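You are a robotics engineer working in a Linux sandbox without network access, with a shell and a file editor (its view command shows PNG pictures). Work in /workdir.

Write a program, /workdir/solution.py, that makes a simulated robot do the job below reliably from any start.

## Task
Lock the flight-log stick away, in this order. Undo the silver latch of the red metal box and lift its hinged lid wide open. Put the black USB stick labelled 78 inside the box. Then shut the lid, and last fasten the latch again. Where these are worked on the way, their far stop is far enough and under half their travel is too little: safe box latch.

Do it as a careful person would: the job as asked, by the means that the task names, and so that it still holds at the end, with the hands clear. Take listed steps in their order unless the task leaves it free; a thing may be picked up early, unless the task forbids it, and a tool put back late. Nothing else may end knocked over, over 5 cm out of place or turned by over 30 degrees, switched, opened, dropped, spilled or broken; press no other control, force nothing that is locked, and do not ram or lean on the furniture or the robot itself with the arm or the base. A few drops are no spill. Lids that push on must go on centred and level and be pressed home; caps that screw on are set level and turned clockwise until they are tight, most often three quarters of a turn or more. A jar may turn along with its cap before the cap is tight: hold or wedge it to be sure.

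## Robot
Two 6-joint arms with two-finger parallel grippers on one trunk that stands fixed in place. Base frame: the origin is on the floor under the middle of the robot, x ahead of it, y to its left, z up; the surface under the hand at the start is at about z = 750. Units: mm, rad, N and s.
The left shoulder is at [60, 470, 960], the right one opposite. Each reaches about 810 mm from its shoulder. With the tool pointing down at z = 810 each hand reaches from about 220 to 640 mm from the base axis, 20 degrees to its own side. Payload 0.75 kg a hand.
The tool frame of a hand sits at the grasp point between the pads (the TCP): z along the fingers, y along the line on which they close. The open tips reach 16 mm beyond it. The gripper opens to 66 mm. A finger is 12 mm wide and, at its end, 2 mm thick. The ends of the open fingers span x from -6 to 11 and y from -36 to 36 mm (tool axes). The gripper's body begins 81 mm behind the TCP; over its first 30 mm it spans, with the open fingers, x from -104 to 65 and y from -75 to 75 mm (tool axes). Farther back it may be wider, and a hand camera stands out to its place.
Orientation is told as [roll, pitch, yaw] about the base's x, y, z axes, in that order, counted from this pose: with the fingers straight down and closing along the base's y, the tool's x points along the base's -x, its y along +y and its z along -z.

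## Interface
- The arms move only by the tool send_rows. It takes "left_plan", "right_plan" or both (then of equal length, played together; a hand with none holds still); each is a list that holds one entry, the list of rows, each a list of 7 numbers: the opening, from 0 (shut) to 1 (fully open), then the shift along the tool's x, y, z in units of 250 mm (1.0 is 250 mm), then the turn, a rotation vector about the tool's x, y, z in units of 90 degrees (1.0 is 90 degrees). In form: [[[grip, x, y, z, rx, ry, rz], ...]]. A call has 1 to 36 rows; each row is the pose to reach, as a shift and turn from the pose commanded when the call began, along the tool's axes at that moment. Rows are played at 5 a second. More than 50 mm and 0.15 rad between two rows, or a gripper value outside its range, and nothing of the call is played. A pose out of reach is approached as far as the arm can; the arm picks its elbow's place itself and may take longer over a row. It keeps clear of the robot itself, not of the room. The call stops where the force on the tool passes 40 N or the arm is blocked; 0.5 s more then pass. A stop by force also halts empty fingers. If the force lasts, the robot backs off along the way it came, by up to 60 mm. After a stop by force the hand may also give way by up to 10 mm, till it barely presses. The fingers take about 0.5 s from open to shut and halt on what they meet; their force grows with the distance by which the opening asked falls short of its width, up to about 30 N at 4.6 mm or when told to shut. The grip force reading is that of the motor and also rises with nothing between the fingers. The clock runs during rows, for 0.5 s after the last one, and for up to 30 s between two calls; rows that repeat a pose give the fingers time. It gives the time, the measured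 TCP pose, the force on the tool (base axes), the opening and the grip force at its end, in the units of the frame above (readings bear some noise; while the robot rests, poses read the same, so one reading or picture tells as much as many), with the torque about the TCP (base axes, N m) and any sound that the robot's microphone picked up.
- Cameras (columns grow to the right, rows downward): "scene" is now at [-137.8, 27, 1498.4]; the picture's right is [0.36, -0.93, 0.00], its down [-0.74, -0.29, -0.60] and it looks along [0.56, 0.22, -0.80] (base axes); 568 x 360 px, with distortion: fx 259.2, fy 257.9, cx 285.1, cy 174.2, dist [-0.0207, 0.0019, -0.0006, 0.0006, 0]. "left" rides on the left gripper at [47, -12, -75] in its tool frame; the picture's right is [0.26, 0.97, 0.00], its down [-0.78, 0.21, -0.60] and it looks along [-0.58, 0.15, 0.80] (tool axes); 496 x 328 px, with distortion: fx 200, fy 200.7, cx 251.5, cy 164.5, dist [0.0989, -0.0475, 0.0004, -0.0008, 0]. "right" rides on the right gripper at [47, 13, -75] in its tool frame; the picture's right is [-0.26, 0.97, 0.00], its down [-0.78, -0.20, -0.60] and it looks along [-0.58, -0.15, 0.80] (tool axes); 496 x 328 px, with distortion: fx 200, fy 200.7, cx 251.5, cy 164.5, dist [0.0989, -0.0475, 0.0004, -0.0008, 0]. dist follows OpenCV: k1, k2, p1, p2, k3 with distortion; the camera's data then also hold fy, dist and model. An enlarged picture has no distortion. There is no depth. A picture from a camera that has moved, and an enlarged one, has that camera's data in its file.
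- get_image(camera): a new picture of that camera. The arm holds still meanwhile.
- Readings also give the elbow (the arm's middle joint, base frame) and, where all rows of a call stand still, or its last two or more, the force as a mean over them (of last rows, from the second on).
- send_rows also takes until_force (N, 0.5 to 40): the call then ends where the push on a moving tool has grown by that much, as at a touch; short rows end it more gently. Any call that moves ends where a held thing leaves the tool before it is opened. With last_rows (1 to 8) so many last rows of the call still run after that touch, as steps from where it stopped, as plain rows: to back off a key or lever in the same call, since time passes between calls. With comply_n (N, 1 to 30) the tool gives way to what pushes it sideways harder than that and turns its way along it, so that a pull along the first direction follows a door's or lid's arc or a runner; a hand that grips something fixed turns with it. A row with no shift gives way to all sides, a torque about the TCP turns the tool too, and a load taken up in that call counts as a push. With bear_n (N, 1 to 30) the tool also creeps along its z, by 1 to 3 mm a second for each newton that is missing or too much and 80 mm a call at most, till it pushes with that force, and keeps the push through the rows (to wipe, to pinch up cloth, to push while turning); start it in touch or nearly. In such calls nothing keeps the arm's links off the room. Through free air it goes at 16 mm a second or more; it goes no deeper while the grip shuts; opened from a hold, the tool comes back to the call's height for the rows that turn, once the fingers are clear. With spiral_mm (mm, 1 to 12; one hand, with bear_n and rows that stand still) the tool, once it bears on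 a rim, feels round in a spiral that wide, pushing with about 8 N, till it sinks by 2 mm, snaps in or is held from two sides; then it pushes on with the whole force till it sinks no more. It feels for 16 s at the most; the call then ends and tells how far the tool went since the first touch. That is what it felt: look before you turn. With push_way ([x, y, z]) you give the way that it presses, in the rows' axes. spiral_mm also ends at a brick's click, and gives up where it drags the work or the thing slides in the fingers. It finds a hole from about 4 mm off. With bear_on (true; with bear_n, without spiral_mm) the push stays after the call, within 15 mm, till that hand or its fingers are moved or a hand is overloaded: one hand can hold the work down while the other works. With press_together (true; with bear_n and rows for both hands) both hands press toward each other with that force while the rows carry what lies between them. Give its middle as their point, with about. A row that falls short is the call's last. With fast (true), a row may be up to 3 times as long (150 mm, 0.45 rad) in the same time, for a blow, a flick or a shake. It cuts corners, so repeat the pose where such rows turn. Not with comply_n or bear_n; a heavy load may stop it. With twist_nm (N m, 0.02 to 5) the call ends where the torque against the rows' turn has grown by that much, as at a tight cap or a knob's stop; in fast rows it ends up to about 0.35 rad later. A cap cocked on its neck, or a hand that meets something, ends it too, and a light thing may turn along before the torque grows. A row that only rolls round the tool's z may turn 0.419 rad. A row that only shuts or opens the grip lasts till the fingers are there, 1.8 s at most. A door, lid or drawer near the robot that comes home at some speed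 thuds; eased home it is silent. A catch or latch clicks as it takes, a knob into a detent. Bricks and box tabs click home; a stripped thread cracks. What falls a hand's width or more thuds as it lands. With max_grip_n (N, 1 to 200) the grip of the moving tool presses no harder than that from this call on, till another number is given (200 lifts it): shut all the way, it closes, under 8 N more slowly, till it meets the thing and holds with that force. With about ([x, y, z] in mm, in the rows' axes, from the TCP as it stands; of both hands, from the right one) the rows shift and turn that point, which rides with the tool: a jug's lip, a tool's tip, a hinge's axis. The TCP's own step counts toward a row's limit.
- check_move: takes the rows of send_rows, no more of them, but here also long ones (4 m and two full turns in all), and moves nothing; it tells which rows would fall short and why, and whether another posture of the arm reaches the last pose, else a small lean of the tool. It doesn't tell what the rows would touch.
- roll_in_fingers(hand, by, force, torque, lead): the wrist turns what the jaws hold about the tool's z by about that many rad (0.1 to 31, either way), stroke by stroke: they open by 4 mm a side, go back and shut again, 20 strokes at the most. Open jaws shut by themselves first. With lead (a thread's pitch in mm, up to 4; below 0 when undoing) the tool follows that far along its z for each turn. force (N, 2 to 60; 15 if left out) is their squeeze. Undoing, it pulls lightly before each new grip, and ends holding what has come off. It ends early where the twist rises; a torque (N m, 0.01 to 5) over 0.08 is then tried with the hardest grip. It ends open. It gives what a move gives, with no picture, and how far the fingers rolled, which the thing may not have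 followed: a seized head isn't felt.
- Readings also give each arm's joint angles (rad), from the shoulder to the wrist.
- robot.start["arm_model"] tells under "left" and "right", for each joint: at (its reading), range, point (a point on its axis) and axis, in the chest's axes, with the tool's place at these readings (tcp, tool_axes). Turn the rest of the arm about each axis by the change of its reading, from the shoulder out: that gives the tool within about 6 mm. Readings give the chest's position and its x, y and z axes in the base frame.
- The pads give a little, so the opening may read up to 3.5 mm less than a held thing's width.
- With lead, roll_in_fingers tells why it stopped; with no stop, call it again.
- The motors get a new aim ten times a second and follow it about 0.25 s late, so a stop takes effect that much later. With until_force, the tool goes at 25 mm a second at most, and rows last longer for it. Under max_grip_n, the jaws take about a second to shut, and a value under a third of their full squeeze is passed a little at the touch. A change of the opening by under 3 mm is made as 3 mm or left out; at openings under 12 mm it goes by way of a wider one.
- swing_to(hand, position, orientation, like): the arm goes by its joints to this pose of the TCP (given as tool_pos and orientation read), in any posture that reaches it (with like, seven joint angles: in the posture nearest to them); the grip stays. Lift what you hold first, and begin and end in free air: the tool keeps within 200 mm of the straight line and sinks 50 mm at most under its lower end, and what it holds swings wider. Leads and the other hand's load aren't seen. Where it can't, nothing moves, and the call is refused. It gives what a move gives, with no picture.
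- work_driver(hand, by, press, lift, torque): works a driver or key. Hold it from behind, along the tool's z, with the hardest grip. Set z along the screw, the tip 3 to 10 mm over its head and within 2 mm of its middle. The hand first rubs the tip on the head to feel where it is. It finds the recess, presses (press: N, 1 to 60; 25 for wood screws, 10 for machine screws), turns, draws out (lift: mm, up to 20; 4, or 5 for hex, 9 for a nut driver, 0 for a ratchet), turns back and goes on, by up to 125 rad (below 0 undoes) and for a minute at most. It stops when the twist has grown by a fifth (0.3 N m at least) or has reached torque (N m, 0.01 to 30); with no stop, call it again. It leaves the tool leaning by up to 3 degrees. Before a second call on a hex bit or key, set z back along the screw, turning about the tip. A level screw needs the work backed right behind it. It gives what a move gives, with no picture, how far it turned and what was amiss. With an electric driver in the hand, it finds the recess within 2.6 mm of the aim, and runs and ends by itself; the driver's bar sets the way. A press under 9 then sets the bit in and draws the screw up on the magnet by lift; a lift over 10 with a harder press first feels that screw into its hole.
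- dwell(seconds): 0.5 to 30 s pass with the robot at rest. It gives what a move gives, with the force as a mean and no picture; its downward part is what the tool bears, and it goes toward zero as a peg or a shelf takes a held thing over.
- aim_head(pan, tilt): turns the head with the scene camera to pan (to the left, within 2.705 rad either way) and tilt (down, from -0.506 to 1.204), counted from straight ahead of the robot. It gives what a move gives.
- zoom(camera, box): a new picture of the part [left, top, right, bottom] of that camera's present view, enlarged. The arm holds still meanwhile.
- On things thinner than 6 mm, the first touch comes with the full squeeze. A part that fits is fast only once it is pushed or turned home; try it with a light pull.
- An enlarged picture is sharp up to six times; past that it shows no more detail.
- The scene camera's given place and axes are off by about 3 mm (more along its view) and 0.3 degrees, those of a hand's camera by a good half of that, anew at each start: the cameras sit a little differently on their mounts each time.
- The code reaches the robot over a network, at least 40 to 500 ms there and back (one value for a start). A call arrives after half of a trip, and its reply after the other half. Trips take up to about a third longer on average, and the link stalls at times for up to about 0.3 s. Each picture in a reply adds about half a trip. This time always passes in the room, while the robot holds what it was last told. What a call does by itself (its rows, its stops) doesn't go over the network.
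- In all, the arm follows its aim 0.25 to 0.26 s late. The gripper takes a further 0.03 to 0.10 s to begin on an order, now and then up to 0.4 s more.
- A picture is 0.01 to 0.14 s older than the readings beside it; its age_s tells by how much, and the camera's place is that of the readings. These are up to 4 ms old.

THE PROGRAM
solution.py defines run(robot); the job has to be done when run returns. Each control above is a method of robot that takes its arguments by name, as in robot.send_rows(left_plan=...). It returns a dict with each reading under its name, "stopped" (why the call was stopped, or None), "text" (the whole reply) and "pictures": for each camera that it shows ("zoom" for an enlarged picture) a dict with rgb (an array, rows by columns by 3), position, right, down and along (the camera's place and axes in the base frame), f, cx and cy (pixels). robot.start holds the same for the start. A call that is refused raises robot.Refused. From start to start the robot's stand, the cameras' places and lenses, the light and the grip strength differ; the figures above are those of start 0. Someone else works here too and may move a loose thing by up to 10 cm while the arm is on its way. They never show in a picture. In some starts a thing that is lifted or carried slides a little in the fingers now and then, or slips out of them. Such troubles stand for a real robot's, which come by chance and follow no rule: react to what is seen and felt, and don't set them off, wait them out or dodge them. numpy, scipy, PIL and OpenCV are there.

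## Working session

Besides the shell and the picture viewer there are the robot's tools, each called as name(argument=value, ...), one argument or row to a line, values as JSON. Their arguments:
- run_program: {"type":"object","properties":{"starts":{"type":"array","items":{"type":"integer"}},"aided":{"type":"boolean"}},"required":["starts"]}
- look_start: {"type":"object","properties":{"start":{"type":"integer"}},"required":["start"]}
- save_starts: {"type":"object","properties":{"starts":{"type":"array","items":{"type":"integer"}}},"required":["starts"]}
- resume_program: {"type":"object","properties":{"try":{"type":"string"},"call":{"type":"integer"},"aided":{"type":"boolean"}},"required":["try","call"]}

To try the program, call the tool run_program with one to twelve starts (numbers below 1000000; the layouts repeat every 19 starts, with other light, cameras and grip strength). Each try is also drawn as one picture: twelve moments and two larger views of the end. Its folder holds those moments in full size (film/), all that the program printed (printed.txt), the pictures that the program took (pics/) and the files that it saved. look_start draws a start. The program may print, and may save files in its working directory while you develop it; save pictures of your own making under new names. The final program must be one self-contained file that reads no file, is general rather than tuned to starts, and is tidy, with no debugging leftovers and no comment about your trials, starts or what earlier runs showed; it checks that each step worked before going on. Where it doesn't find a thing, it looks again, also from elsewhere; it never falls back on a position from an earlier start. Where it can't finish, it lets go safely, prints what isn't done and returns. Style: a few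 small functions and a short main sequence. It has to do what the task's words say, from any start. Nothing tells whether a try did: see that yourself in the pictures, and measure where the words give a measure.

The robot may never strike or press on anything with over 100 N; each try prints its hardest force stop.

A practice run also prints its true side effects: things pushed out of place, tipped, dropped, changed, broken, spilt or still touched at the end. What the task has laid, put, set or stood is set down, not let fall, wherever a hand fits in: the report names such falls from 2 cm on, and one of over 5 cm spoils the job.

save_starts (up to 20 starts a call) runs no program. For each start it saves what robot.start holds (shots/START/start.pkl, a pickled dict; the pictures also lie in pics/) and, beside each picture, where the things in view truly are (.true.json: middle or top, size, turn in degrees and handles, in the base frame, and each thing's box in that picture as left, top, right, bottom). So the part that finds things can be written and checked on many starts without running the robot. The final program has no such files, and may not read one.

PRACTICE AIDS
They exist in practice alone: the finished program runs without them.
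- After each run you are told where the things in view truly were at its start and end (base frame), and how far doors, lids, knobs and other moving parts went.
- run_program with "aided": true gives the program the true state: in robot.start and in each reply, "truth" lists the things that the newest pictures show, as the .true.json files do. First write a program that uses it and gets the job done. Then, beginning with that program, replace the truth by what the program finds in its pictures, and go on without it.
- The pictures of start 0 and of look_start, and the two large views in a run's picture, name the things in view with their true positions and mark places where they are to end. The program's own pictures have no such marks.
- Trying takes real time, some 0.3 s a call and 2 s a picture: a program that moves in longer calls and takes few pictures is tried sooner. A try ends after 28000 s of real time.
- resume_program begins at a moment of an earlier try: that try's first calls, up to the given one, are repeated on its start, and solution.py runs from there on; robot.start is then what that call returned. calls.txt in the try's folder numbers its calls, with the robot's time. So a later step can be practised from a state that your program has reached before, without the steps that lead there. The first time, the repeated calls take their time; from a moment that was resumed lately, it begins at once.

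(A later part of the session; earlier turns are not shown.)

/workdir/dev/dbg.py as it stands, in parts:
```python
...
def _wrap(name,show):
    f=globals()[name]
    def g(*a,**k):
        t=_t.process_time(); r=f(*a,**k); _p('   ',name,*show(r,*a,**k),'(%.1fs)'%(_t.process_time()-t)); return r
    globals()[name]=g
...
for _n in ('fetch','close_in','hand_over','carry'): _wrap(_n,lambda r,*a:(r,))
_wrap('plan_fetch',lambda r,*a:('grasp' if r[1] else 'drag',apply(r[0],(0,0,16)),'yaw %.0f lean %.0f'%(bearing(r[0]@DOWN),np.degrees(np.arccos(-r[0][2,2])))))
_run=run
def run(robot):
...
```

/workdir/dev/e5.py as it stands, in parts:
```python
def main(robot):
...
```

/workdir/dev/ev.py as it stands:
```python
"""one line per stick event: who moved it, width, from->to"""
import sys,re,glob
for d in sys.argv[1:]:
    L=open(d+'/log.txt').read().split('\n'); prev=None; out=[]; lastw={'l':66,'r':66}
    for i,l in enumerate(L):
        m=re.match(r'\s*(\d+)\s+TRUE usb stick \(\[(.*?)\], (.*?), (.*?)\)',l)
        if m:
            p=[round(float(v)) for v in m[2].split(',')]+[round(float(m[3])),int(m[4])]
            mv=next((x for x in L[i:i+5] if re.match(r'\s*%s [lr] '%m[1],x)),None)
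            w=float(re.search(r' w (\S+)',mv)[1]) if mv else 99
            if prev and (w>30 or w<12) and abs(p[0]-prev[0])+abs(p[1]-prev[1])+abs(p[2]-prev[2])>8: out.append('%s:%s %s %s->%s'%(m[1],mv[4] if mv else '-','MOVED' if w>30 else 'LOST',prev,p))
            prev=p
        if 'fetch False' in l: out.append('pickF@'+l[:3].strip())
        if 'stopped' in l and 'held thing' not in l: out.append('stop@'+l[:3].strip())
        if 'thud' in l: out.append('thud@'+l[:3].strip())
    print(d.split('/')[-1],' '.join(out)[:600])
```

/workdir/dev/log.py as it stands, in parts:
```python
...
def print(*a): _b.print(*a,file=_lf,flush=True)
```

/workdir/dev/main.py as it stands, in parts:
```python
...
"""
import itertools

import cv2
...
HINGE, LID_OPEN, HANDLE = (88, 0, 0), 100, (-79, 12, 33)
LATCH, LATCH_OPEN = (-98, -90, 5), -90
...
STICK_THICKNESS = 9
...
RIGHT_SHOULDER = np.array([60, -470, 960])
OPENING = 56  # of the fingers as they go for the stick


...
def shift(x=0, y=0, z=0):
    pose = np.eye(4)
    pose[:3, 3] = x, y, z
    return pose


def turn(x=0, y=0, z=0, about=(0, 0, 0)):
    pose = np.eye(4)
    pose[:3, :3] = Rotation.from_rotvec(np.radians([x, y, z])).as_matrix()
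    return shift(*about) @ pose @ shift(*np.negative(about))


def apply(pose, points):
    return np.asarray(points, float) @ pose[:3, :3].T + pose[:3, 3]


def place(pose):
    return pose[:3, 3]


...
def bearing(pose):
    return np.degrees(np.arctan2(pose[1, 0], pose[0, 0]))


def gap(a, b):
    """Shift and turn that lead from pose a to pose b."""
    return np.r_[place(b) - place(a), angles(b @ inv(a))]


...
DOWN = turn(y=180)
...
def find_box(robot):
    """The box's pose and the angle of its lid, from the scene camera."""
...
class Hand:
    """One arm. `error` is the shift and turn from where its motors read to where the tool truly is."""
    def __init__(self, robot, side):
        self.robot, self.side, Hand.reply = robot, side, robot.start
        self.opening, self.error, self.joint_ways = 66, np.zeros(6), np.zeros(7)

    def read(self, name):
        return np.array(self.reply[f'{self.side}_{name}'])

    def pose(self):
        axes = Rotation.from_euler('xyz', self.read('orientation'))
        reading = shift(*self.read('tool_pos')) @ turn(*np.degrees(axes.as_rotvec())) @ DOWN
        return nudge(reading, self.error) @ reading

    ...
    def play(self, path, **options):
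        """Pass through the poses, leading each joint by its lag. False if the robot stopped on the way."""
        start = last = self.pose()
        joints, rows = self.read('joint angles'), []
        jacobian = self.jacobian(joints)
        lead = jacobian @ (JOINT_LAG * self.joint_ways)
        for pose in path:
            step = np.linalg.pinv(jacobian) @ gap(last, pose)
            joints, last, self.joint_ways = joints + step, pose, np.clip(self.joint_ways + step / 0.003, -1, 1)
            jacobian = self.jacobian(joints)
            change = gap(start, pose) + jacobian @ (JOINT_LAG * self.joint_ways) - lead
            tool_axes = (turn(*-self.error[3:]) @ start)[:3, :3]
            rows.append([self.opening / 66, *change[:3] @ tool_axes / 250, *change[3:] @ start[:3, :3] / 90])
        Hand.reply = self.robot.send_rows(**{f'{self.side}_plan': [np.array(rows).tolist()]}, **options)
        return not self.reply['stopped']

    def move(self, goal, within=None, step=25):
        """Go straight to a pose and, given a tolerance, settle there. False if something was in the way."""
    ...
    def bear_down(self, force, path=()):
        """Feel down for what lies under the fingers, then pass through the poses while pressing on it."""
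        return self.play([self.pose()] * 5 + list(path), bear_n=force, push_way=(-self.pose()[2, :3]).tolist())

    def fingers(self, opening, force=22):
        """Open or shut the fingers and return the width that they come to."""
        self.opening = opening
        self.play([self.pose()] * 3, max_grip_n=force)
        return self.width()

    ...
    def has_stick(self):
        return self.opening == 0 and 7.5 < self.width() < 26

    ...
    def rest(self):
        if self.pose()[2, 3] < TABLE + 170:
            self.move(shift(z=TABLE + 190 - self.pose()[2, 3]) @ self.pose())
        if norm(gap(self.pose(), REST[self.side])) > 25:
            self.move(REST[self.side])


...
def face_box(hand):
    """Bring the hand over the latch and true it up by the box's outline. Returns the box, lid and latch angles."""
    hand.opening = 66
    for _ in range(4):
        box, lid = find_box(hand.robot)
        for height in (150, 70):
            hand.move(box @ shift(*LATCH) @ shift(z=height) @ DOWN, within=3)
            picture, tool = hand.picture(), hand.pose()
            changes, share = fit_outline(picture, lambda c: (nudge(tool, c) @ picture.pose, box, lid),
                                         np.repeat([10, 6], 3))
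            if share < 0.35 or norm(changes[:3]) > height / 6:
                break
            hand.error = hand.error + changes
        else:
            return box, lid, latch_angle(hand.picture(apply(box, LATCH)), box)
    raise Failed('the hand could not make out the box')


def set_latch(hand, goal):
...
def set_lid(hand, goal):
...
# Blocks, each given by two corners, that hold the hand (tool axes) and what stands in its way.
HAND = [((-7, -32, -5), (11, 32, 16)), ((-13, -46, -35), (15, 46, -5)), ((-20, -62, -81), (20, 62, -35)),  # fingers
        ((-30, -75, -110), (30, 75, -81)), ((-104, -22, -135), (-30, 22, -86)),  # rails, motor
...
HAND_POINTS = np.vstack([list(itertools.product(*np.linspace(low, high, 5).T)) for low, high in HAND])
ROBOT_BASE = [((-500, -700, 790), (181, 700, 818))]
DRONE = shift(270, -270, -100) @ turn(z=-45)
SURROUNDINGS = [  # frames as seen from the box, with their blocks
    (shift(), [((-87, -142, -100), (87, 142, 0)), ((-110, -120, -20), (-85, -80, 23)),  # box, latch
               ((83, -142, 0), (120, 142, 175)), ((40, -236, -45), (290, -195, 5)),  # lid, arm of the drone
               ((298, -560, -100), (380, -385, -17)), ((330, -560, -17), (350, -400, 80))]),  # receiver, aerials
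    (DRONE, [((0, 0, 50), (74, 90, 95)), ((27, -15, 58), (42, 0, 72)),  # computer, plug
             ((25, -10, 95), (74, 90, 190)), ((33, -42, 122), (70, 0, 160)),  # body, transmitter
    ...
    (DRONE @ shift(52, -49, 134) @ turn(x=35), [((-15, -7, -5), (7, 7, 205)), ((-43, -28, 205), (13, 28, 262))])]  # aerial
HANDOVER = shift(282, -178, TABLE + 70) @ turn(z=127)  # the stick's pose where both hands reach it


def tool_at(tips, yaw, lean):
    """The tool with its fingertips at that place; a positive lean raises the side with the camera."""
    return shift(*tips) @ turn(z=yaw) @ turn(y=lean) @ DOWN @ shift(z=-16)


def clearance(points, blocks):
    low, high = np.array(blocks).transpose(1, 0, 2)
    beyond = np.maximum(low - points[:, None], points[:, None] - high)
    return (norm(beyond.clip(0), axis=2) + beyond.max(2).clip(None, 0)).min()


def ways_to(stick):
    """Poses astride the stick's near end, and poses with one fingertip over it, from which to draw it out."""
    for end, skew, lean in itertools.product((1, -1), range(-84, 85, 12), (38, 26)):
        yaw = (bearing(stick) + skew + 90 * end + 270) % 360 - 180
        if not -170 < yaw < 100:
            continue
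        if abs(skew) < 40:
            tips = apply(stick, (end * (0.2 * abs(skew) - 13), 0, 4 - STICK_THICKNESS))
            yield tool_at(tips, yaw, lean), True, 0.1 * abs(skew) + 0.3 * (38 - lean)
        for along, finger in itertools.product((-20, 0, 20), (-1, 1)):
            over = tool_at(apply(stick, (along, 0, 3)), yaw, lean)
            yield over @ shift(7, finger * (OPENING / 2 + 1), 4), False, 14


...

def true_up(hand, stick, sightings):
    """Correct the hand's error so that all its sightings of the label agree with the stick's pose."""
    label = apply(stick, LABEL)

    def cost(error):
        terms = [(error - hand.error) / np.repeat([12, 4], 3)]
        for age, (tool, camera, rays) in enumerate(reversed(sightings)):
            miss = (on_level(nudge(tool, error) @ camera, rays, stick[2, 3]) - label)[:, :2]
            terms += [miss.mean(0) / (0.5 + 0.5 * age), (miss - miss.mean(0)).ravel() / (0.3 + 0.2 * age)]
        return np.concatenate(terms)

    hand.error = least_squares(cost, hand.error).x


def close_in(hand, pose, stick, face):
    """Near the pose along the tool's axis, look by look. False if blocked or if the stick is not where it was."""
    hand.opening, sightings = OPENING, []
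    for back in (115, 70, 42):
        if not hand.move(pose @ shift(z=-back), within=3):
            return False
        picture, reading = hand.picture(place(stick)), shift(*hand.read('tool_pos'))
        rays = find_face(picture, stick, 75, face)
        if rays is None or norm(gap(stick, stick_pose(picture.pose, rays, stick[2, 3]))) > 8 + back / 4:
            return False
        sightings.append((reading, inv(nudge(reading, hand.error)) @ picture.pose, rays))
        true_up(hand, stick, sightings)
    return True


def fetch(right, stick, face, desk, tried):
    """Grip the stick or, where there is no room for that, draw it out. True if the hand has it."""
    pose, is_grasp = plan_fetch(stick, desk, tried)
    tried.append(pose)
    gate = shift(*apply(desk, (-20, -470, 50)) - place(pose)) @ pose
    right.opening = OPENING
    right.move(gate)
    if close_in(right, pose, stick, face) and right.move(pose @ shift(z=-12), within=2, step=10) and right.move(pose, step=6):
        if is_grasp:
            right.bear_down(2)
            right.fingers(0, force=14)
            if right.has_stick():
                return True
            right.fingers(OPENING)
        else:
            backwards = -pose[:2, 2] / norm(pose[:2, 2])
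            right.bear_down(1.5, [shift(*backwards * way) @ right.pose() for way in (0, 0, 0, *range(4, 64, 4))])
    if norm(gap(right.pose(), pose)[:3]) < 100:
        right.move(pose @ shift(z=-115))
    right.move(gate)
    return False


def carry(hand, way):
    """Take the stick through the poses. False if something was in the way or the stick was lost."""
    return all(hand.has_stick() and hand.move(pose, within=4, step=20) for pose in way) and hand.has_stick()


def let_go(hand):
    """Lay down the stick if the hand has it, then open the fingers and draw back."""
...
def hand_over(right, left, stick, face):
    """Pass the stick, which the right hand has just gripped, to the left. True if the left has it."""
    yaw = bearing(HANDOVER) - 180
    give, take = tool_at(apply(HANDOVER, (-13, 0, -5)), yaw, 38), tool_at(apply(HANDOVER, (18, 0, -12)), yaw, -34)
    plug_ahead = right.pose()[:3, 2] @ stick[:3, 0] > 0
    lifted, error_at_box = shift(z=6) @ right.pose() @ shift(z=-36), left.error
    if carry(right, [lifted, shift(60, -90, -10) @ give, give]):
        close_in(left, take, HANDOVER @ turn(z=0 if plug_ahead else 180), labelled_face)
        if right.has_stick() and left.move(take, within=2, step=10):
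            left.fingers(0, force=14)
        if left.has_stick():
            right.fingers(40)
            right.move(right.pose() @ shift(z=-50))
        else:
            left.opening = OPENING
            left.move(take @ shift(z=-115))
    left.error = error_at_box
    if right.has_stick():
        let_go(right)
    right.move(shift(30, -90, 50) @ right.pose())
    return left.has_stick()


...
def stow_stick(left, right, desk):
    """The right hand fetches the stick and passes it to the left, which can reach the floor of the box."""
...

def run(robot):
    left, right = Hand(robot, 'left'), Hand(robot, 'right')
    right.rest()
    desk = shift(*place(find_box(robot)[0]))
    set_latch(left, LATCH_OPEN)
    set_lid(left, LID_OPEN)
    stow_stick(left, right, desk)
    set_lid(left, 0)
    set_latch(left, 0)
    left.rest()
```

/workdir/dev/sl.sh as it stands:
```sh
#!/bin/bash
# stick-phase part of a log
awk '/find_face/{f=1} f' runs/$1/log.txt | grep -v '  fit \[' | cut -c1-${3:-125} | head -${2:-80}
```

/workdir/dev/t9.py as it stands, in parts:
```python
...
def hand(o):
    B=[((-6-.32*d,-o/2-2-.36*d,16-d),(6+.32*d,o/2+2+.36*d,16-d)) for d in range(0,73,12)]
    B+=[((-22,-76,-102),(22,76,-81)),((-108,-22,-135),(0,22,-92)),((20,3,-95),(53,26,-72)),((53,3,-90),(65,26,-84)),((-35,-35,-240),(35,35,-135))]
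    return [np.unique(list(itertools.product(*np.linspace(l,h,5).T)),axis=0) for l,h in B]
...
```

```bash
cd /workdir; cp dev/main.py dev/main_v2.py
python3 - <<'E'
s=open('dev/main.py').read()
def rep(a,b,n=1):
    global s
    assert s.count(a)>=1,a
    s=s.replace(a,b)
rep("OPENING = 56  # of the fingers as they go for the stick\n","OPEN = 66  # widest opening of the fingers\n")
rep("self.opening, self.error, self.joint_ways = 66,","self.opening, self.error, self.joint_ways = OPEN,")
rep("self.opening / 66","self.opening / OPEN")
rep("hand.opening = 66","hand.opening = OPEN")
i=s.index("HAND = [("); j=s.index("ROBOT_BASE =")
s=s[:i]+'''FINGERS = [((-6 - d / 3, -35 - d / 2.8, 16 - d), (6 + d / 3, 35 + d / 2.8, 16 - d)) for d in range(0, 73, 12)]
HAND = FINGERS + [((-22, -76, -102), (22, 76, -81)), ((-108, -22, -135), (0, 22, -97)),  # rails, housing
                  ((20, 3, -95), (53, 26, -72)), ((53, 3, -88), (65, 26, -82)),  # camera
                  ((-35, -35, -240), (35, 35, -135))]  # wrist
HAND_POINTS = np.array([p for low, high in HAND for p in set(itertools.product(*np.linspace(low, high, 5).T))])
'''+s[j:]
rep('''((40, -236, -45), (290, -195, 5)),  # lid, arm of the drone
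               ((298, -560, -100), (380, -385, -17)), ((330, -560, -17), (350, -400, 80))]),  # receiver, aerials
''','''((40, -236, -45), (290, -195, 5))]),  # lid, arm of the drone
    (shift(318, -448, -57) @ turn(y=17), [((-8, -71, -40), (8, 71, 40)), ((-10, -190, -40), (8, 44, 130))]),  # screens
''')
i=s.index("def ways_to"); j=s.index("def true_up")
s=s[:i]+'''def short_of(grasp):
    """The pose from which the fingers slide level into a grasp."""
    return shift(*-22 * grasp[:2, 2] / norm(grasp[:2, 2]), 5) @ grasp


def grasps(stick):
    """Grasps of either end of the stick, each with a cost.

    Off centre, one finger passes close by a corner and swings the stick in as it shuts.
    """
    for end, skew, lean in itertools.product((1, -1), range(-48, 49, 6), (42, 38, 26)):
        yaw = (bearing(stick) + skew + 90 * end + 270) % 360 - 180
        cost = 0.3 * abs(lean - 38)
        if abs(skew) < 40:
            tips = apply(stick, (end * (0.2 * abs(skew) - 13), 0, 4 - STICK_THICKNESS))
            yield tool_at(tips, yaw, lean), cost + 0.1 * abs(skew)
        if skew:
            side = np.sign(skew)
            corner = apply(stick, (-30 * end, 10 * end * side, 4 - STICK_THICKNESS))
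            tips = corner + apply(turn(z=yaw), (-12, side * (OPEN / 2 - 5), 0))
            yield tool_at(tips, yaw, lean), cost + 5 + 0.15 * abs(skew - 20 * side)


def best_grasp(stick, desk, tried):
    """The grasp that leaves the right hand most room, other than those that were tried."""
    def merit(candidate):
        grasp, cost = candidate
        wrist, yaw = apply(grasp, (0, 0, -200)) - RIGHT_SHOULDER, bearing(grasp @ DOWN)
        if not np.degrees(np.arctan2(wrist[1], wrist[0])) - 170 < yaw < 100:
            return -np.inf  # beyond the range of the last joint
        way = [grasp, short_of(grasp), *(grasp @ shift(z=-back) for back in LOOKS)]
        points = np.vstack([apply(pose, HAND_POINTS) for pose in way])
        room = min(16, clearance(points, ROBOT_BASE),
                   *(clearance(apply(inv(desk @ frame), points), blocks) for frame, blocks in SURROUNDINGS))
        cost += 2 * max(0, 6 - room) + 0.3 * max(0, norm(wrist) - 555)
        return room - cost - 8 * sum(norm(gap(grasp, old)) < 10 for old in tried)

    return max(grasps(stick), key=merit)[0]


'''+s[j:]
rep("both hands reach it\n","both hands reach it\nLOOKS = (85, 60, 38)  # distances from a grasp at which the hand's camera checks the aim\n")
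rep("hand.opening, sightings = OPENING, []\n    for back in (115, 70, 42):","hand.opening, sightings = OPEN, []\n    for back in LOOKS:")
rep("> 8 + back / 4:","> 5 + back / 3:")
i=s.index("def fetch"); j=s.index("def carry")
s=s[:i]+'''def fetch(right, stick, face, desk, tried):
    """Come in low from the robot's side and grip the stick. True if the hand has it."""
    grasp = best_grasp(stick, desk, tried)
    gate = shift(*apply(desk, (-20, -470, 50)) - place(grasp)) @ grasp
    right.opening = OPEN
    right.move(gate)
    if close_in(right, grasp, stick, face) and right.move(short_of(grasp), within=2, step=10):
        right.move(grasp, step=6)
        right.bear_down(2)
        right.fingers(0, force=14)
        if not right.has_stick():
            right.fingers(OPEN)
        right.move(short_of(right.pose()), step=8)
        if right.has_stick():
            return True
    tried.append(grasp)
    if norm(gap(right.pose(), grasp)[:3]) < LOOKS[0]:
        right.move(grasp @ shift(z=-LOOKS[0]))
    right.move(gate)
    return False


'''+s[j:]
rep("left.opening = OPENING\n            left.move(take @ shift(z=-115))","left.opening = OPEN\n            left.move(take @ shift(z=-LOOKS[0]))")
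rep("shift(z=6) @ right.pose() @ shift(z=-36), left.error","right.pose() @ shift(z=-36), left.error")
i=s.index("def run(robot)")
s=s[:i]+'''def withdraw(hand):
    """Let go of whatever the hand holds and take it out of the way."""
    with contextlib.suppress(hand.robot.Refused):
        if hand.opening == 0:
            let_go(hand)
        hand.rest()


def run(robot):
    left, right = Hand(robot, 'left'), Hand(robot, 'right')
    steps = [('undo the latch', lambda: set_latch(left, LATCH_OPEN)),
             ('open the lid', lambda: set_lid(left, LID_OPEN)),
             ('put the stick in the box', lambda: stow_stick(left, right, desk)),
             ('shut the lid', lambda: set_lid(left, 0)),
             ('fasten the latch', lambda: set_latch(left, 0))]
    try:
        right.rest()
        desk = shift(*place(find_box(robot)[0]))
        while steps:
            steps[0][1]()
            del steps[0]
    except (Failed, robot.Refused) as trouble:
        print(f'Stopped: {trouble}. Not done: {", ".join(name for name, _ in steps)}.')
    withdraw(left)
    withdraw(right)
'''
rep("import itertools\n","import contextlib\nimport itertools\n")
open('dev/main.py','w').write(s)
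d=open('dev/dbg.py').read()
i=d.index("_wrap('plan_fetch'"); j=d.index("_run=run")
d=d[:i]+"_wrap('best_grasp',lambda r,st,*a:(apply(r,(0,0,16)),'in stick',apply(inv(st)@r,(0,0,16)),'head %.0f lean %.0f'%(bearing(r@DOWN)+180,np.degrees(np.arccos(-r[2,2])))))\n"+d[j:]
open('dev/dbg.py','w').write(d)
E
grep -n "OPENING" dev/main.py
cat > dev/t4.py <<'E'
import sys,time; sys.path.insert(0,'/workdir/dev')
from main import *
D={'L0':shift(370,170,850),'L1':shift(320,220,850),'L2':shift(320,170,850)}
def room(g,desk):
    points = np.vstack([apply(p, HAND_POINTS) for p in [g, short_of(g), *(g @ shift(z=-back) for back in LOOKS)]])
    return min(99, clearance(points, ROBOT_BASE),*(clearance(apply(inv(desk @ frame), points), blocks) for frame, blocks in SURROUNDINGS))
def show(st,desk):
    p=best_grasp(st,desk,[]); q=apply(inv(st)@p,(0,0,16)); return '%4d/%2d (%3d,%3d):%3d'%(bearing(p@DOWN)+180,round(np.degrees(np.arccos(-p[2,2]))),q[0],q[1],room(p,desk))
if __name__=='__main__':
    desk=D['L2']; t=time.time()
    for d,a in (((0,0),86),((39,63),87),((50,50),87),((59,23),101),((-52,70),78)): print(d,[show(shift(*(place(k)[:2]+(224,-331)+d),761)@turn(z=a),k) for k in D.values()])
    print((time.time()-t)/15)
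    for x in (200,240,300):
        for y in (0,-100,-250): print(x,y,' | '.join(show(shift(x,y,759)@turn(z=a),desk) for a in (0,45,90,135)))
E
OMP_NUM_THREADS=1 python3 dev/t4.py
```

```text
(0, 0) ['  86/38 (-13,  0): 17', '  86/38 (-13,  0): 17', '  86/38 (-13,  0): 17']
(39, 63) ['  45/42 ( -2,  2):  8', '  51/42 ( -3,  5):  6', '  45/42 ( -2,  2):  8']
(50, 50) ['  45/42 ( -2,  2): -3', '  56/38 ( -5,  8): -4', '  45/42 ( -2,  2): -3']
(59, 23) ['  65/42 ( -3,  5): -4', '  65/38 ( -5,  0): -5', '  65/38 ( -5,  0): -5']
(-52, 70) ['  72/38 (-11,  0): 18', '  72/38 (-11,  0): 18', '  72/38 (-11,  0): 18']
0.9889180819193523
200 0  138/38 (  2, -2): -6 |   81/42 ( -5,  0):-13 |  138/38 ( -1,  0): -6 |  135/26 (-12,  0): -7
200 -100  150/38 (  5, -8):  7 |  213/26 ( 10,  0): -9 |  138/42 ( -1,  0): -4 |  147/42 (-10,  0):  9
200 -250  180/38 ( 13,  0): 35 |  195/38 (  7,  0): 18 |  138/42 ( -1,  0): -4 |  165/38 ( -7,  0): 18
240 0  132/26 (  1,  0):-10 |   93/38 ( -1,  0): -4 |   90/38 (-12,  0): -1 |   93/38 ( -2,  2): -4
240 -100  132/38 (  1,  0):  8 |   93/38 ( -1,  0): -1 |  120/38 ( -7,  0): 18 |  123/38 (-10,  0): 17
240 -250  168/38 ( 10,  0): 18 |  213/38 ( 10,  0): 26 |  120/38 ( -6,  0): 18 |  135/38 (-12,  0): 39
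300 0  150/42 (  5, -8):-27 |   74/42 ( -6,  0):-19 |   72/38 ( -9, 12):-15 |  147/42 (-10,  0):-25
300 -100  132/42 (  1,  0):-15 |   74/38 ( -6,  0): 15 |   90/38 (-12,  0): 23 |   87/38 ( -1,  0): 16
300 -250  204/38 (  8,  0): 17 |  207/38 (  9,  0): 27 |   90/38 (-13,  0): 43 |  135/38 (-13,  0): 73
```

```bash
cd /workdir; python3 - <<'E'
s=open('dev/main.py').read()
a="""    yaw = bearing(HANDOVER) - 180
    give, take = tool_at(apply(HANDOVER, (-13, 0, -5)), yaw, 38), tool_at"""
b="""    yaw, lean = bearing(HANDOVER) - 180, np.degrees(np.arccos(-right.pose()[2, 2]))
    give, take = tool_at(apply(HANDOVER, (-13, 0, -5)), yaw, lean), tool_at"""
assert a in s
open('dev/main.py','w').write(s.replace(a,b))
E
cat dev/main.py dev/dbg.py > solution.py
```

```text
(no output)
```

run_program(
  starts=[2,7,13,17],
  aided=true,
)

```text
start 2: the program ran to its end; ended at 237 s after 175 calls; force stops 0; side effects: none; picture: runs/020_start2/film.png
truly, at the start (base frame, mm): safe box latch middle [227.0, 80.0, 861.0], turned to 0.0 degrees (shut 0.0, open 90.0); safe box lid middle [318.0, 170.0, 853.0], turned to -0.0 degrees (shut 0.0, open 100.0); usb stick middle [544.0, -155.0, 758.0], turned -4.0 degrees; battery safe box middle [309.0, 170.0, 802.0], turned -90.0 degrees; propeller nut middle [359.0, -53.0, 907.0], turned -90.0 degrees; aisle side propeller middle [551.0, -540.0, 870.0], turned -90.0 degrees; aisle side small motor middle [557.0, -556.0, 857.0], turned to 0.0 degrees (shut 0.0, open 360.0); blue parts tray middle [495.0, 320.0, 759.0], turned -90.0 degrees; yellow parts tray middle [495.0, 180.0, 759.0], turned -90.0 degrees; aisle side heavy motor middle [359.0, -53.0, 860.0], turned to -0.0 degrees (shut 0.0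, open 360.0)
truly, at the end (base frame, mm): safe box latch middle [226.0, 84.0, 861.0], turned to -0.0 degrees (shut 0.0, open 90.0); safe box lid middle [318.0, 174.0, 853.0], turned to -0.0 degrees (shut 0.0, open 100.0); aisle side propeller middle [551.0, -540.0, 870.0], turned -90.0 degrees; aisle side small motor middle [557.0, -556.0, 857.0], turned to 0.0 degrees (shut 0.0, open 360.0); microfibre cloth middle [303.0, 598.0, 753.0], its own corners [[189.0, 694.0, 753.0], [204.0, 490.0, 753.0], [410.0, 505.0, 753.0], [394.0, 709.0, 754.0]], 100% lying open; battery safe box middle [309.0, 174.0, 802.0], turned -90.0 degrees; blue parts tray middle [495.0, 320.0, 759.0], turned -90.0 degrees
truly, parts that move: safe box latch turns from 0 (shut) to 90 (open) degrees: 0 at the start, 0 to 90 on the way, -0 at the end; safe box lid turns from 0 (shut) to 100 (open) degrees: -0 at the start, -0 to 100 on the way, -0 at the end; aisle side small motor turns from 0 (shut) to 360 (open) degrees: 0 at the start, 0 to 0 on the way, 0 at the end; aisle side heavy motor turns from 0 (shut) to 360 (open) degrees: -0 at the start, -0 to -0 on the way, -0 at the end; outer heavy motor turns from 0 (shut) to 360 (open) degrees: -0 at the start, -0 to -0 on the way, -0 at the end; inner whip aerial turns from 0 (shut) to 75 (open) degrees: -0 at the start, -0 to -0 on the way, -0 at the end; outer whip aerial turns from 0 (shut) to 75 (open) degrees: -0 at the start, -0 to -0 on the way, -0 at the end; inner heavy motor turns from 0 (shut) to 360 (open) degrees: -0 at the start, -0 to -0 on the way, -0 at the end

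start 7: the program ran to its end; ended at 204 s after 162 calls; force stops 0; side effects: none; picture: runs/020_start7/film.png
truly, at the start (base frame, mm): safe box latch middle [227.0, 130.0, 861.0], turned to 0.0 degrees (shut 0.0, open 90.0); safe box lid middle [318.0, 220.0, 853.0], turned to -0.0 degrees (shut 0.0, open 100.0); usb stick middle [544.0, -105.0, 758.0], turned -4.0 degrees; battery safe box middle [309.0, 220.0, 802.0], turned -90.0 degrees; aisle side propeller middle [551.0, -490.0, 870.0], turned -90.0 degrees; aisle side small motor middle [557.0, -506.0, 857.0], turned to 0.0 degrees (shut 0.0, open 360.0); blue parts tray middle [495.0, 370.0, 759.0], turned -90.0 degrees; propeller nut middle [359.0, -3.0, 907.0], turned -90.0 degrees; yellow parts tray middle [495.0, 230.0, 759.0], turned -90.0 degrees
truly, at the end (base frame, mm): safe box latch middle [222.0, 125.0, 861.0], turned to -0.0 degrees (shut 0.0, open 90.0); safe box lid middle [312.0, 216.0, 853.0], turned to -0.0 degrees (shut 0.0, open 100.0); aisle side propeller middle [551.0, -490.0, 870.0], turned -90.0 degrees; aisle side small motor middle [557.0, -506.0, 857.0], turned to 0.0 degrees (shut 0.0, open 360.0); battery safe box middle [303.0, 216.0, 802.0], turned -89.0 degrees; microfibre cloth middle [303.0, 648.0, 753.0], its own corners [[189.0, 744.0, 753.0], [204.0, 540.0, 753.0], [410.0, 555.0, 753.0], [394.0, 759.0, 754.0]], 100% lying open
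truly, parts that move: safe box latch turns from 0 (shut) to 90 (open) degrees: 0 at the start, 0 to 90 on the way, -0 at the end; safe box lid turns from 0 (shut) to 100 (open) degrees: -0 at the start, -0 to 100 on the way, -0 at the end; aisle side small motor turns from 0 (shut) to 360 (open) degrees: 0 at the start, 0 to 0 on the way, 0 at the end; aisle side heavy motor turns from 0 (shut) to 360 (open) degrees: -0 at the start, -0 to -0 on the way, -0 at the end; outer heavy motor turns from 0 (shut) to 360 (open) degrees: -0 at the start, -0 to -0 on the way, -0 at the end; inner whip aerial turns from 0 (shut) to 75 (open) degrees: -0 at the start, -0 to -0 on the way, -0 at the end; outer whip aerial turns from 0 (shut) to 75 (open) degrees: -0 at the start, -0 to -0 on the way, -0 at the end; inner heavy motor turns from 0 (shut) to 360 (open) degrees: -0 at the start, -0 to -0 on the way, -0 at the end

start 13: the program ran to its end; ended at 230 s after 166 calls; force stops 0; side effects: none; picture: runs/020_start13/film.png
truly, at the start (base frame, mm): safe box latch middle [227.0, 130.0, 861.0], turned to 0.0 degrees (shut 0.0, open 90.0); safe box lid middle [318.0, 220.0, 853.0], turned to -0.0 degrees (shut 0.0, open 100.0); usb stick middle [544.0, -105.0, 758.0], turned -4.0 degrees; aisle side propeller middle [551.0, -490.0, 870.0], turned -90.0 degrees; aisle side small motor middle [557.0, -506.0, 857.0], turned to 0.0 degrees (shut 0.0, open 360.0); battery safe box middle [309.0, 220.0, 802.0], turned -90.0 degrees; propeller nut middle [359.0, -3.0, 907.0], turned -90.0 degrees
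truly, at the end (base frame, mm): safe box latch middle [225.0, 128.0, 861.0], turned to -0.0 degrees (shut 0.0, open 90.0); safe box lid middle [317.0, 218.0, 853.0], turned to -0.0 degrees (shut 0.0, open 100.0); aisle side propeller middle [551.0, -490.0, 870.0], turned -90.0 degrees; aisle side small motor middle [557.0, -506.0, 857.0], turned to 0.0 degrees (shut 0.0, open 360.0); battery safe box middle [308.0, 218.0, 802.0], turned -90.0 degrees; microfibre cloth middle [303.0, 648.0, 753.0], its own corners [[189.0, 744.0, 753.0], [204.0, 540.0, 753.0], [410.0, 555.0, 753.0], [394.0, 759.0, 754.0]], 100% lying open; blue parts tray middle [495.0, 370.0, 759.0], turned -90.0 degrees
truly, parts that move: safe box latch turns from 0 (shut) to 90 (open) degrees: 0 at the start, 0 to 90 on the way, -0 at the end; safe box lid turns from 0 (shut) to 100 (open) degrees: -0 at the start, -0 to 100 on the way, -0 at the end; aisle side small motor turns from 0 (shut) to 360 (open) degrees: 0 at the start, 0 to 0 on the way, 0 at the end; aisle side heavy motor turns from 0 (shut) to 360 (open) degrees: -0 at the start, -0 to -0 on the way, -0 at the end; outer heavy motor turns from 0 (shut) to 360 (open) degrees: -0 at the start, -0 to -0 on the way, -0 at the end; inner whip aerial turns from 0 (shut) to 75 (open) degrees: -0 at the start, -0 to -0 on the way, -0 at the end; outer whip aerial turns from 0 (shut) to 75 (open) degrees: -0 at the start, -0 to -0 on the way, -0 at the end; inner heavy motor turns from 0 (shut) to 360 (open) degrees: -0 at the start, -0 to -0 on the way, -0 at the end

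start 17: the program ran to its end; ended at 236 s after 172 calls; force stops 0; side effects: none; picture: runs/020_start17/film.png
truly, at the start (base frame, mm): safe box latch middle [227.0, 80.0, 861.0], turned to 0.0 degrees (shut 0.0, open 90.0); safe box lid middle [318.0, 170.0, 853.0], turned to -0.0 degrees (shut 0.0, open 100.0); usb stick middle [544.0, -155.0, 758.0], turned -4.0 degrees; battery safe box middle [309.0, 170.0, 802.0], turned -90.0 degrees; propeller nut middle [359.0, -53.0, 907.0], turned -90.0 degrees; aisle side heavy motor middle [359.0, -53.0, 860.0], turned to -0.0 degrees (shut 0.0, open 360.0); aisle side propeller middle [551.0, -540.0, 870.0], turned -90.0 degrees; aisle side small motor middle [557.0, -556.0, 857.0], turned to 0.0 degrees (shut 0.0, open 360.0); yellow parts tray middle [495.0, 180.0, 759.0], turned -90.0 degrees; blue parts tray middle [495.0, 320.0, 759.0], turned -90.0 degrees
truly, at the end (base frame, mm): safe box latch middle [218.0, 85.0, 861.0], turned to -0.0 degrees (shut 0.0, open 90.0); safe box lid middle [310.0, 174.0, 853.0], turned to -0.0 degrees (shut 0.0, open 100.0); aisle side propeller middle [551.0, -540.0, 870.0], turned -90.0 degrees; aisle side small motor middle [557.0, -556.0, 857.0], turned to 0.0 degrees (shut 0.0, open 360.0); microfibre cloth middle [303.0, 598.0, 753.0], its own corners [[189.0, 694.0, 753.0], [204.0, 490.0, 753.0], [410.0, 505.0, 753.0], [394.0, 709.0, 754.0]], 100% lying open; battery safe box middle [301.0, 174.0, 802.0], turned -91.0 degrees
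truly, parts that move: safe box latch turns from 0 (shut) to 90 (open) degrees: 0 at the start, 0 to 90 on the way, -0 at the end; safe box lid turns from 0 (shut) to 100 (open) degrees: -0 at the start, -0 to 100 on the way, -0 at the end; aisle side heavy motor turns from 0 (shut) to 360 (open) degrees: -0 at the start, -0 to -0 on the way, -0 at the end; aisle side small motor turns from 0 (shut) to 360 (open) degrees: 0 at the start, 0 to 0 on the way, 0 at the end; outer heavy motor turns from 0 (shut) to 360 (open) degrees: -0 at the start, -0 to -0 on the way, -0 at the end; inner whip aerial turns from 0 (shut) to 75 (open) degrees: -0 at the start, -0 to -0 on the way, -0 at the end; outer whip aerial turns from 0 (shut) to 75 (open) degrees: -0 at the start, -0 to -0 on the way, -0 at the end; inner heavy motor turns from 0 (shut) to 360 (open) degrees: -0 at the start, -0 to -0 on the way, -0 at the end
```

```bash
cd /workdir; python3 dev/ev.py runs/020_*; for r in runs/020_*; do echo $r; cat $r/printed.txt; grep -E "best_grasp|TRUE usb" $r/log.txt | awk '/best_grasp/{print} /TRUE/{l=$0} END{print l}' | cut -c1-120; done; dev/sl.sh 020_start13 110 125
```

```text
020_start13 
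020_start17 
020_start2 
020_start7 thud@125
runs/020_start13
 56     best_grasp [ 547.2 -126.8  756. ] in stick [-13.   0.  -5.] head 86 lean 38 (0.8s)
153       TRUE usb stick ([314.0, 202.0, 758.0], 1.0, 90)
runs/020_start17
 58     best_grasp [ 542.4 -173.2  756. ] in stick [-13.   0.  -5.] head 86 lean 38 (0.8s)
131       TRUE usb stick ([305.0, 163.0, 758.0], -2.0, 90)
runs/020_start2
 61     best_grasp [ 545.  -169.9  756. ] in stick [-13.  -0.  -5.] head 86 lean 38 (0.9s)
159       TRUE usb stick ([317.0, 167.0, 758.0], -1.0, 90)
runs/020_start7
 55     best_grasp [ 545.6 -125.7  756. ] in stick [-13.   0.  -5.] head 86 lean 38 (0.9s)
150       TRUE usb stick ([305.0, 198.0, 758.0], 2.0, 90)
 53     find_face lab [ 548.1 -113.8  761.    85.9] (1.1s)
 56     find_box [323.6 221.2 850.   -0.5] lid 100.0 (0.1s)
 56     best_grasp [ 547.2 -126.8  756. ] in stick [-13.   0.  -5.] head 86 lean 38 (0.8s)
 57 r 78.4 n19 [ 305. -252.  899.] e [ 2.1 -2.6 -1.4] 0.7 F [ 1 -1  6] w 66.0 
 58 r 81.3 n11 [ 543. -188.  829.] e [ 0.1  1.2 -6.2] 0.6 F [-14  -4   4] w 66.0 
 59 r 82.2 n1 [ 542. -190.  828.] e [-1.3 -1.3 -7.7] 1.1 F [-2  0 -7] w 66.0 
 60 r 83.0 n1 [ 542. -190.  834.] e [-0.5 -1.1 -1.8] 0.3 F [20  6 -6] w 66.0 
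 62     find_face lab [ 540.3 -112.9  761.    86.2] (0.1s)
 62     true_up [ 5.3 -2.8 -0.9  1.1 -1.6 -0.3] (0.0s)
 63 r 84.5 n2 [ 547. -171.  827.] e [ 3.4  2.9 10.7] 1.5 F [-15  -7   4] w 66.0 
 64 r 85.4 n1 [ 543. -173.  816.] e [-1.1  0.3 -0.1] 0.3 F [1 0 4] w 66.0 
 66     find_face lab [ 548.1 -114.3  761.    85.9] (0.1s)
 66     true_up [ 5.2 -2.6 -0.2  1.  -1.8 -0.3] (0.0s)
 67 r 86.7 n1 [ 544. -162.  798.] e [-0.7 -1.9 -0.8] 0.1 F [-15  -6   6] w 66.0 
 69     find_face lab [ 547.9 -114.4  761.    85.9] (0.1s)
 69     true_up [ 5.7 -2.2  1.   0.5 -1.6 -0.2] (0.0s)
 69     close_in True (0.3s)
 70 r 88.5 n3 [ 547. -157.  776.] e [2.3 1.7 2.1] 0.6 F [-7 -4  5] w 66.0 
 71 r 89.3 n1 [ 543. -159.  771.] e [-2.  -0.  -2.8] 0.7 F [1 2 4] w 66.0 
 72 r 90.4 n1 [ 546. -160.  772.] e [ 0.9 -1.2 -1.2] 0.6 F [-2 -1 -2] w 66.0 
 73 r 91.8 n4 [ 548. -136.  771.] e [1.7 0.9 2.1] 0.6 F [-16  -9   6] w 66.0 
 74 r 93.5 n5 [ 549. -135.  767.] e [ 0.5  0.3 -4.1] 0.1 F [-14  -8  10] w 66.0 
 75       TRUE usb stick ([546.0, -105.0, 758.0], -4.0, 90)
 75 r 97.6 n3 [ 549. -132.  767.] e [0.4 3.  0.1] 0.2 F [-9 -5  8] w 19.8 
 76       TRUE usb stick ([541.0, -125.0, 758.0], -4.0, 90)
 76 r 98.9 n3 [ 544. -152.  767.] e [-3.7  2.3 -4.6] 0.6 F [15 10 -5] w 19.8 
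 76     fetch True (1.2s)
 77       TRUE usb stick ([538.0, -154.0, 776.0], -5.0, 90)
 77 r 99.9 n2 [ 540. -181.  785.] e [-1.5 -6.3 -9.9] 1.2 F [16  7 -9] w 19.8 
 78       TRUE usb stick ([538.0, -148.0, 785.0], -4.0, 90)
 78 r 100.8 n1 [ 541. -175.  794.] e [-1.4 -1.1 -1.3] 0.4 F [ 1  0 -8] w 19.8 
 79       TRUE usb stick ([340.0, -262.0, 808.0], 37.0, 90)
 79 r 103.6 n11 [ 360. -285.  820.] e [4.1 1.7 2.1] 1.2 F [12  5 -9] w 19.8 
 80       TRUE usb stick ([336.0, -264.0, 808.0], 37.0, 90)
 80 r 104.6 n1 [ 356. -287.  819.] e [-0.2 -0.8  1.3] 0.5 F [3 2 2] w 19.8 
 81       TRUE usb stick ([275.0, -175.0, 816.0], 37.0, 90)
 81 r 106.5 n6 [ 296. -199.  826.] e [-0.1 -2.5 -1.9] 0.9 F [12  5 -7] w 19.8 
 81     carry True (0.0s)
 82 l 111.9 n24 [ 239. -116.  882.] e [ 2.2  2.6 -9.8] 1.4 F [-3 16  2] w 66.0 
 83 l 113.0 n1 [ 238. -120.  885.] e [ 0.6 -1.6 -6.3] 0.8 F [ 2 -7 -5] w 66.0 
 84 l 113.8 n1 [ 237. -117.  888.] e [-0.4  1.6 -3.4] 0.4 F [  6 -22  -3] w 66.0 
 85 l 114.7 n1 [ 238. -118.  893.] e [0.5 0.4 0.8] 0.3 F [ 1 -1 -7] w 66.0 
 87       TRUE usb stick ([275.0, -175.0, 817.0], 37.0, 90)
 87     find_face lab [ 279.7 -175.6  820.   127.2] (0.1s)
 87     true_up [ 1.1 -0.7  2.7 -2.1  0.   1. ] (0.0s)
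 88       TRUE usb stick ([274.0, -175.0, 817.0], 37.0, 90)
 88 l 116.2 n2 [ 247. -132.  880.] e [ 1.7 -1.9  8.8] 1.1 F [-6 19  2] w 66.0 
 89 l 117.1 n1 [ 247. -130.  870.] e [ 1.2  0.  -1.2] 0.3 F [-3 16  1] w 66.0 
 91     find_face lab [ 282.  -177.8  820.   127. ] (0.1s)
 91     true_up [ 1.2 -1.   2.7 -2.   0.1  1. ] (0.0s)
 92 l 118.6 n1 [ 252. -140.  854.] e [-0.7 -0.8  0.9] 0.2 F [-6 18  3] w 66.0 
 94     find_face lab [ 281.5 -177.6  820.   127. ] (0.1s)
 94     true_up [ 1.1 -0.8  3.4 -1.9  0.3  1. ] (0.0s)
 94     close_in True (0.3s)
 95 l 120.5 n4 [ 265. -157.  821.] e [-1.  -0.6 -0.1] 0.3 F [-6 21  3] w 66.0 
 96 l 124.1 n3 [ 269. -158.  822.] e [ 4.1 -1.2  1. ] 0.6 F [-3 15  3] w 19.8 
 97       TRUE usb stick ([274.0, -175.0, 817.0], 38.0, 90)
 97 r 126.0 n3 [ 295. -199.  827.] e [ 0.  -0.1  0.1] 0.2 F [1 0 1] w 39.8 
 98       TRUE usb stick ([274.0, -175.0, 817.0], 37.0, 90)
 98 r 127.3 n3 [ 315. -221.  866.] e [ 1.4  1.6 -1. ] 0.7 F [  0   2 -10] w 39.8 
 99 r 128.9 n5 [ 343. -311.  916.] e [-2.1  0.4  0.3] 0.3 F [ 0  1 -9] w 39.8 
 99     hand_over True (0.4s)
100       TRUE usb stick ([256.0, -143.0, 877.0], 37.0, 92)
100 l 130.4 n4 [ 249. -126.  881.] e [-3.   1.8 -9.4] 1.4 F [  6 -21  -4] w 19.8 
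101       TRUE usb stick ([257.0, -144.0, 886.0], 37.0, 91)
101 l 131.2 n1 [ 250. -128.  889.] e [-2.2  0.4 -1. ] 0.4 F [  5 -22  -3] w 19.8 
102       TRUE usb stick ([270.0, 46.0, 904.0], 0.0, 123)
102 l 133.9 n10 [274.  60. 918.] e [ 1.1 -0.8  1.4] 1.2 F [  8 -16  -2] w 19.8 
103       TRUE usb stick ([315.0, 206.0, 904.0], 0.0, 124)
103 l 136.4 n9 [317. 220. 920.] e [-1.1 -1.3  2.9] 0.6 F [  9 -11   0] w 19.8 
104       TRUE usb stick ([318.0, 207.0, 797.0], 0.0, 124)
104 l 138.2 n6 [320. 222. 813.] e [2.5 0.4 1.5] 0.5 F [ 2 -2  7] w 19.8 
104     carry True (0.0s)
105       TRUE usb stick ([316.0, 206.0, 763.0], 0.0, 99)
105 l 140.7 n9 [318. 222. 772.] e [0.2 0.7 0.4] 0.1 F [2 0 8] w 20.0 
106       TRUE usb stick ([316.0, 206.0, 758.0], 0.0, 90)
106 l 142.8 n3 [318. 222. 772.] e [-0.1  0.1 -0.3] 0.3 F [ 2 -3  0] w 35.9 
107 l 144.1 n3 [318. 219. 813.] e [-0.  -2.8 -2.3] 0.7 F [ 0  1 -8] w 35.9 
108 l 145.9 n6 [315. 222. 940.] e [-3.2  2.8  0.1] 0.3 F [-1  0 -8] w 35.9 
109 l 150.1 n17 [ 247.  425. 1118.] e [-3.3  5.2 -2. ] 1.1 F [ 1 -1 -8] w 35.9 
110 r 153.1 n12 [ 275. -450. 1117.] e [-4.5 -0.1 -3. ] 0.5 F [ 2  1 -7] w 39.8 
112     find_face lab [319.9 199.7 761.   90. ] (0.6s)
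115     find_box [323.6 220.8 850.   -0.5] lid 100.0 (0.1s)
118     find_box [323.7 220.8 850.   -0.4] lid 100.0 (0.1s)
119 l 158.4 n1 [ 246.  425. 1120.] e [-0.1 -0.1  0.7] 0.2 F [ 2 -1 -3] w 25.7 
120 l 162.5 n17 [ 478.  234. 1076.] e [ 3.6  0.2 -6.1] 1.9 F [-19   7 -10] w 25.7 
121 l 163.6 n2 [ 475.  234. 1038.] e [ 1.4  0.2 -4.7] 0.8 F [22 -7  5] w 25.7 
122 l 164.4 n1 [ 474.  233. 1043.] e [-0.4 -0.4  0.5] 0.4 F [17 -5  3] w 25.7 
123 l 165.7 n3 [ 473.  233. 1016.] e [-0.8 -0.6  3.5] 0.5 F [10 -3  5] w 25.7 
124 l 166.5 n1 [ 473.  234. 1012.] e [-0.7  0.3 -0.6] 0.4 F [-15   5  -5] w 25.7 
125       TRUE usb stick ([318.0, 207.0, 758.0], 0.0, 90)
125       TRUE battery safe box ([311.0, 222.0, 803.0], -91.0, 0)
125 l 168.4 n3 [ 472.  233. 1010.] e [-1.3 -0.6 -1.4] 0.7 F [-19   7   1] w 3.9 
126       TRUE safe box lid 86
126       TRUE battery safe box ([311.0, 222.0, 802.0], -91.0, 0)
126 l 171.5 n12 [ 431.  234. 1019.] e [ 2.7  0.7 -1.6] 0.5 F [18 -5  2] w 3.6 
127       TRUE safe box lid 50
127 l 174.5 n12 [326. 237. 997.] e [ 1.5  2.4 -1.5] 0.5 F [16 -5 -1] w 3.4 
128       TRUE safe box lid 15
128       TRUE usb stick ([315.0, 203.0, 758.0], 1.0, 90)
128       TRUE battery safe box ([308.0, 219.0, 802.0], -90.0, 0)
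128 l 177.6 n12 [254. 234. 923.] e [ 0.  -0.9  3.4] 1.2 F [4 2 4] w 3.4 
129       TRUE safe box lid 0
129       TRUE usb stick ([315.0, 202.0, 758.0], 1.0, 90)
129       TRUE battery safe box ([308.0, 218.0, 802.0], -90.0, 0)
129 l 180.6 n12 [240. 232. 879.] e [-1.9 -2.5  2. ] 0.5 F [ 0  6 12] w 3.1 
130 l 182.9 n3 [240. 232. 879.] e [ 0.   0.1 -0.2] 0.2 F [-2  0 -2] w 19.8 
131 l 184.3 n4 [242. 229. 954.] e [ 1.9 -3.5 -0.5] 0.7 F [ 0 -1 -9] w 19.8 
132 l 188.4 n17 [225. 133. 998.] e [ 0.   1.7 -1.5] 0.6 F [-6 12 -5] w 19.8 
133 l 191.7 n13 [ 250.  420. 1123.] e [ 0.1 -0.2  3.3] 1.1 F [ 1 -2 -8] w 19.8 
```

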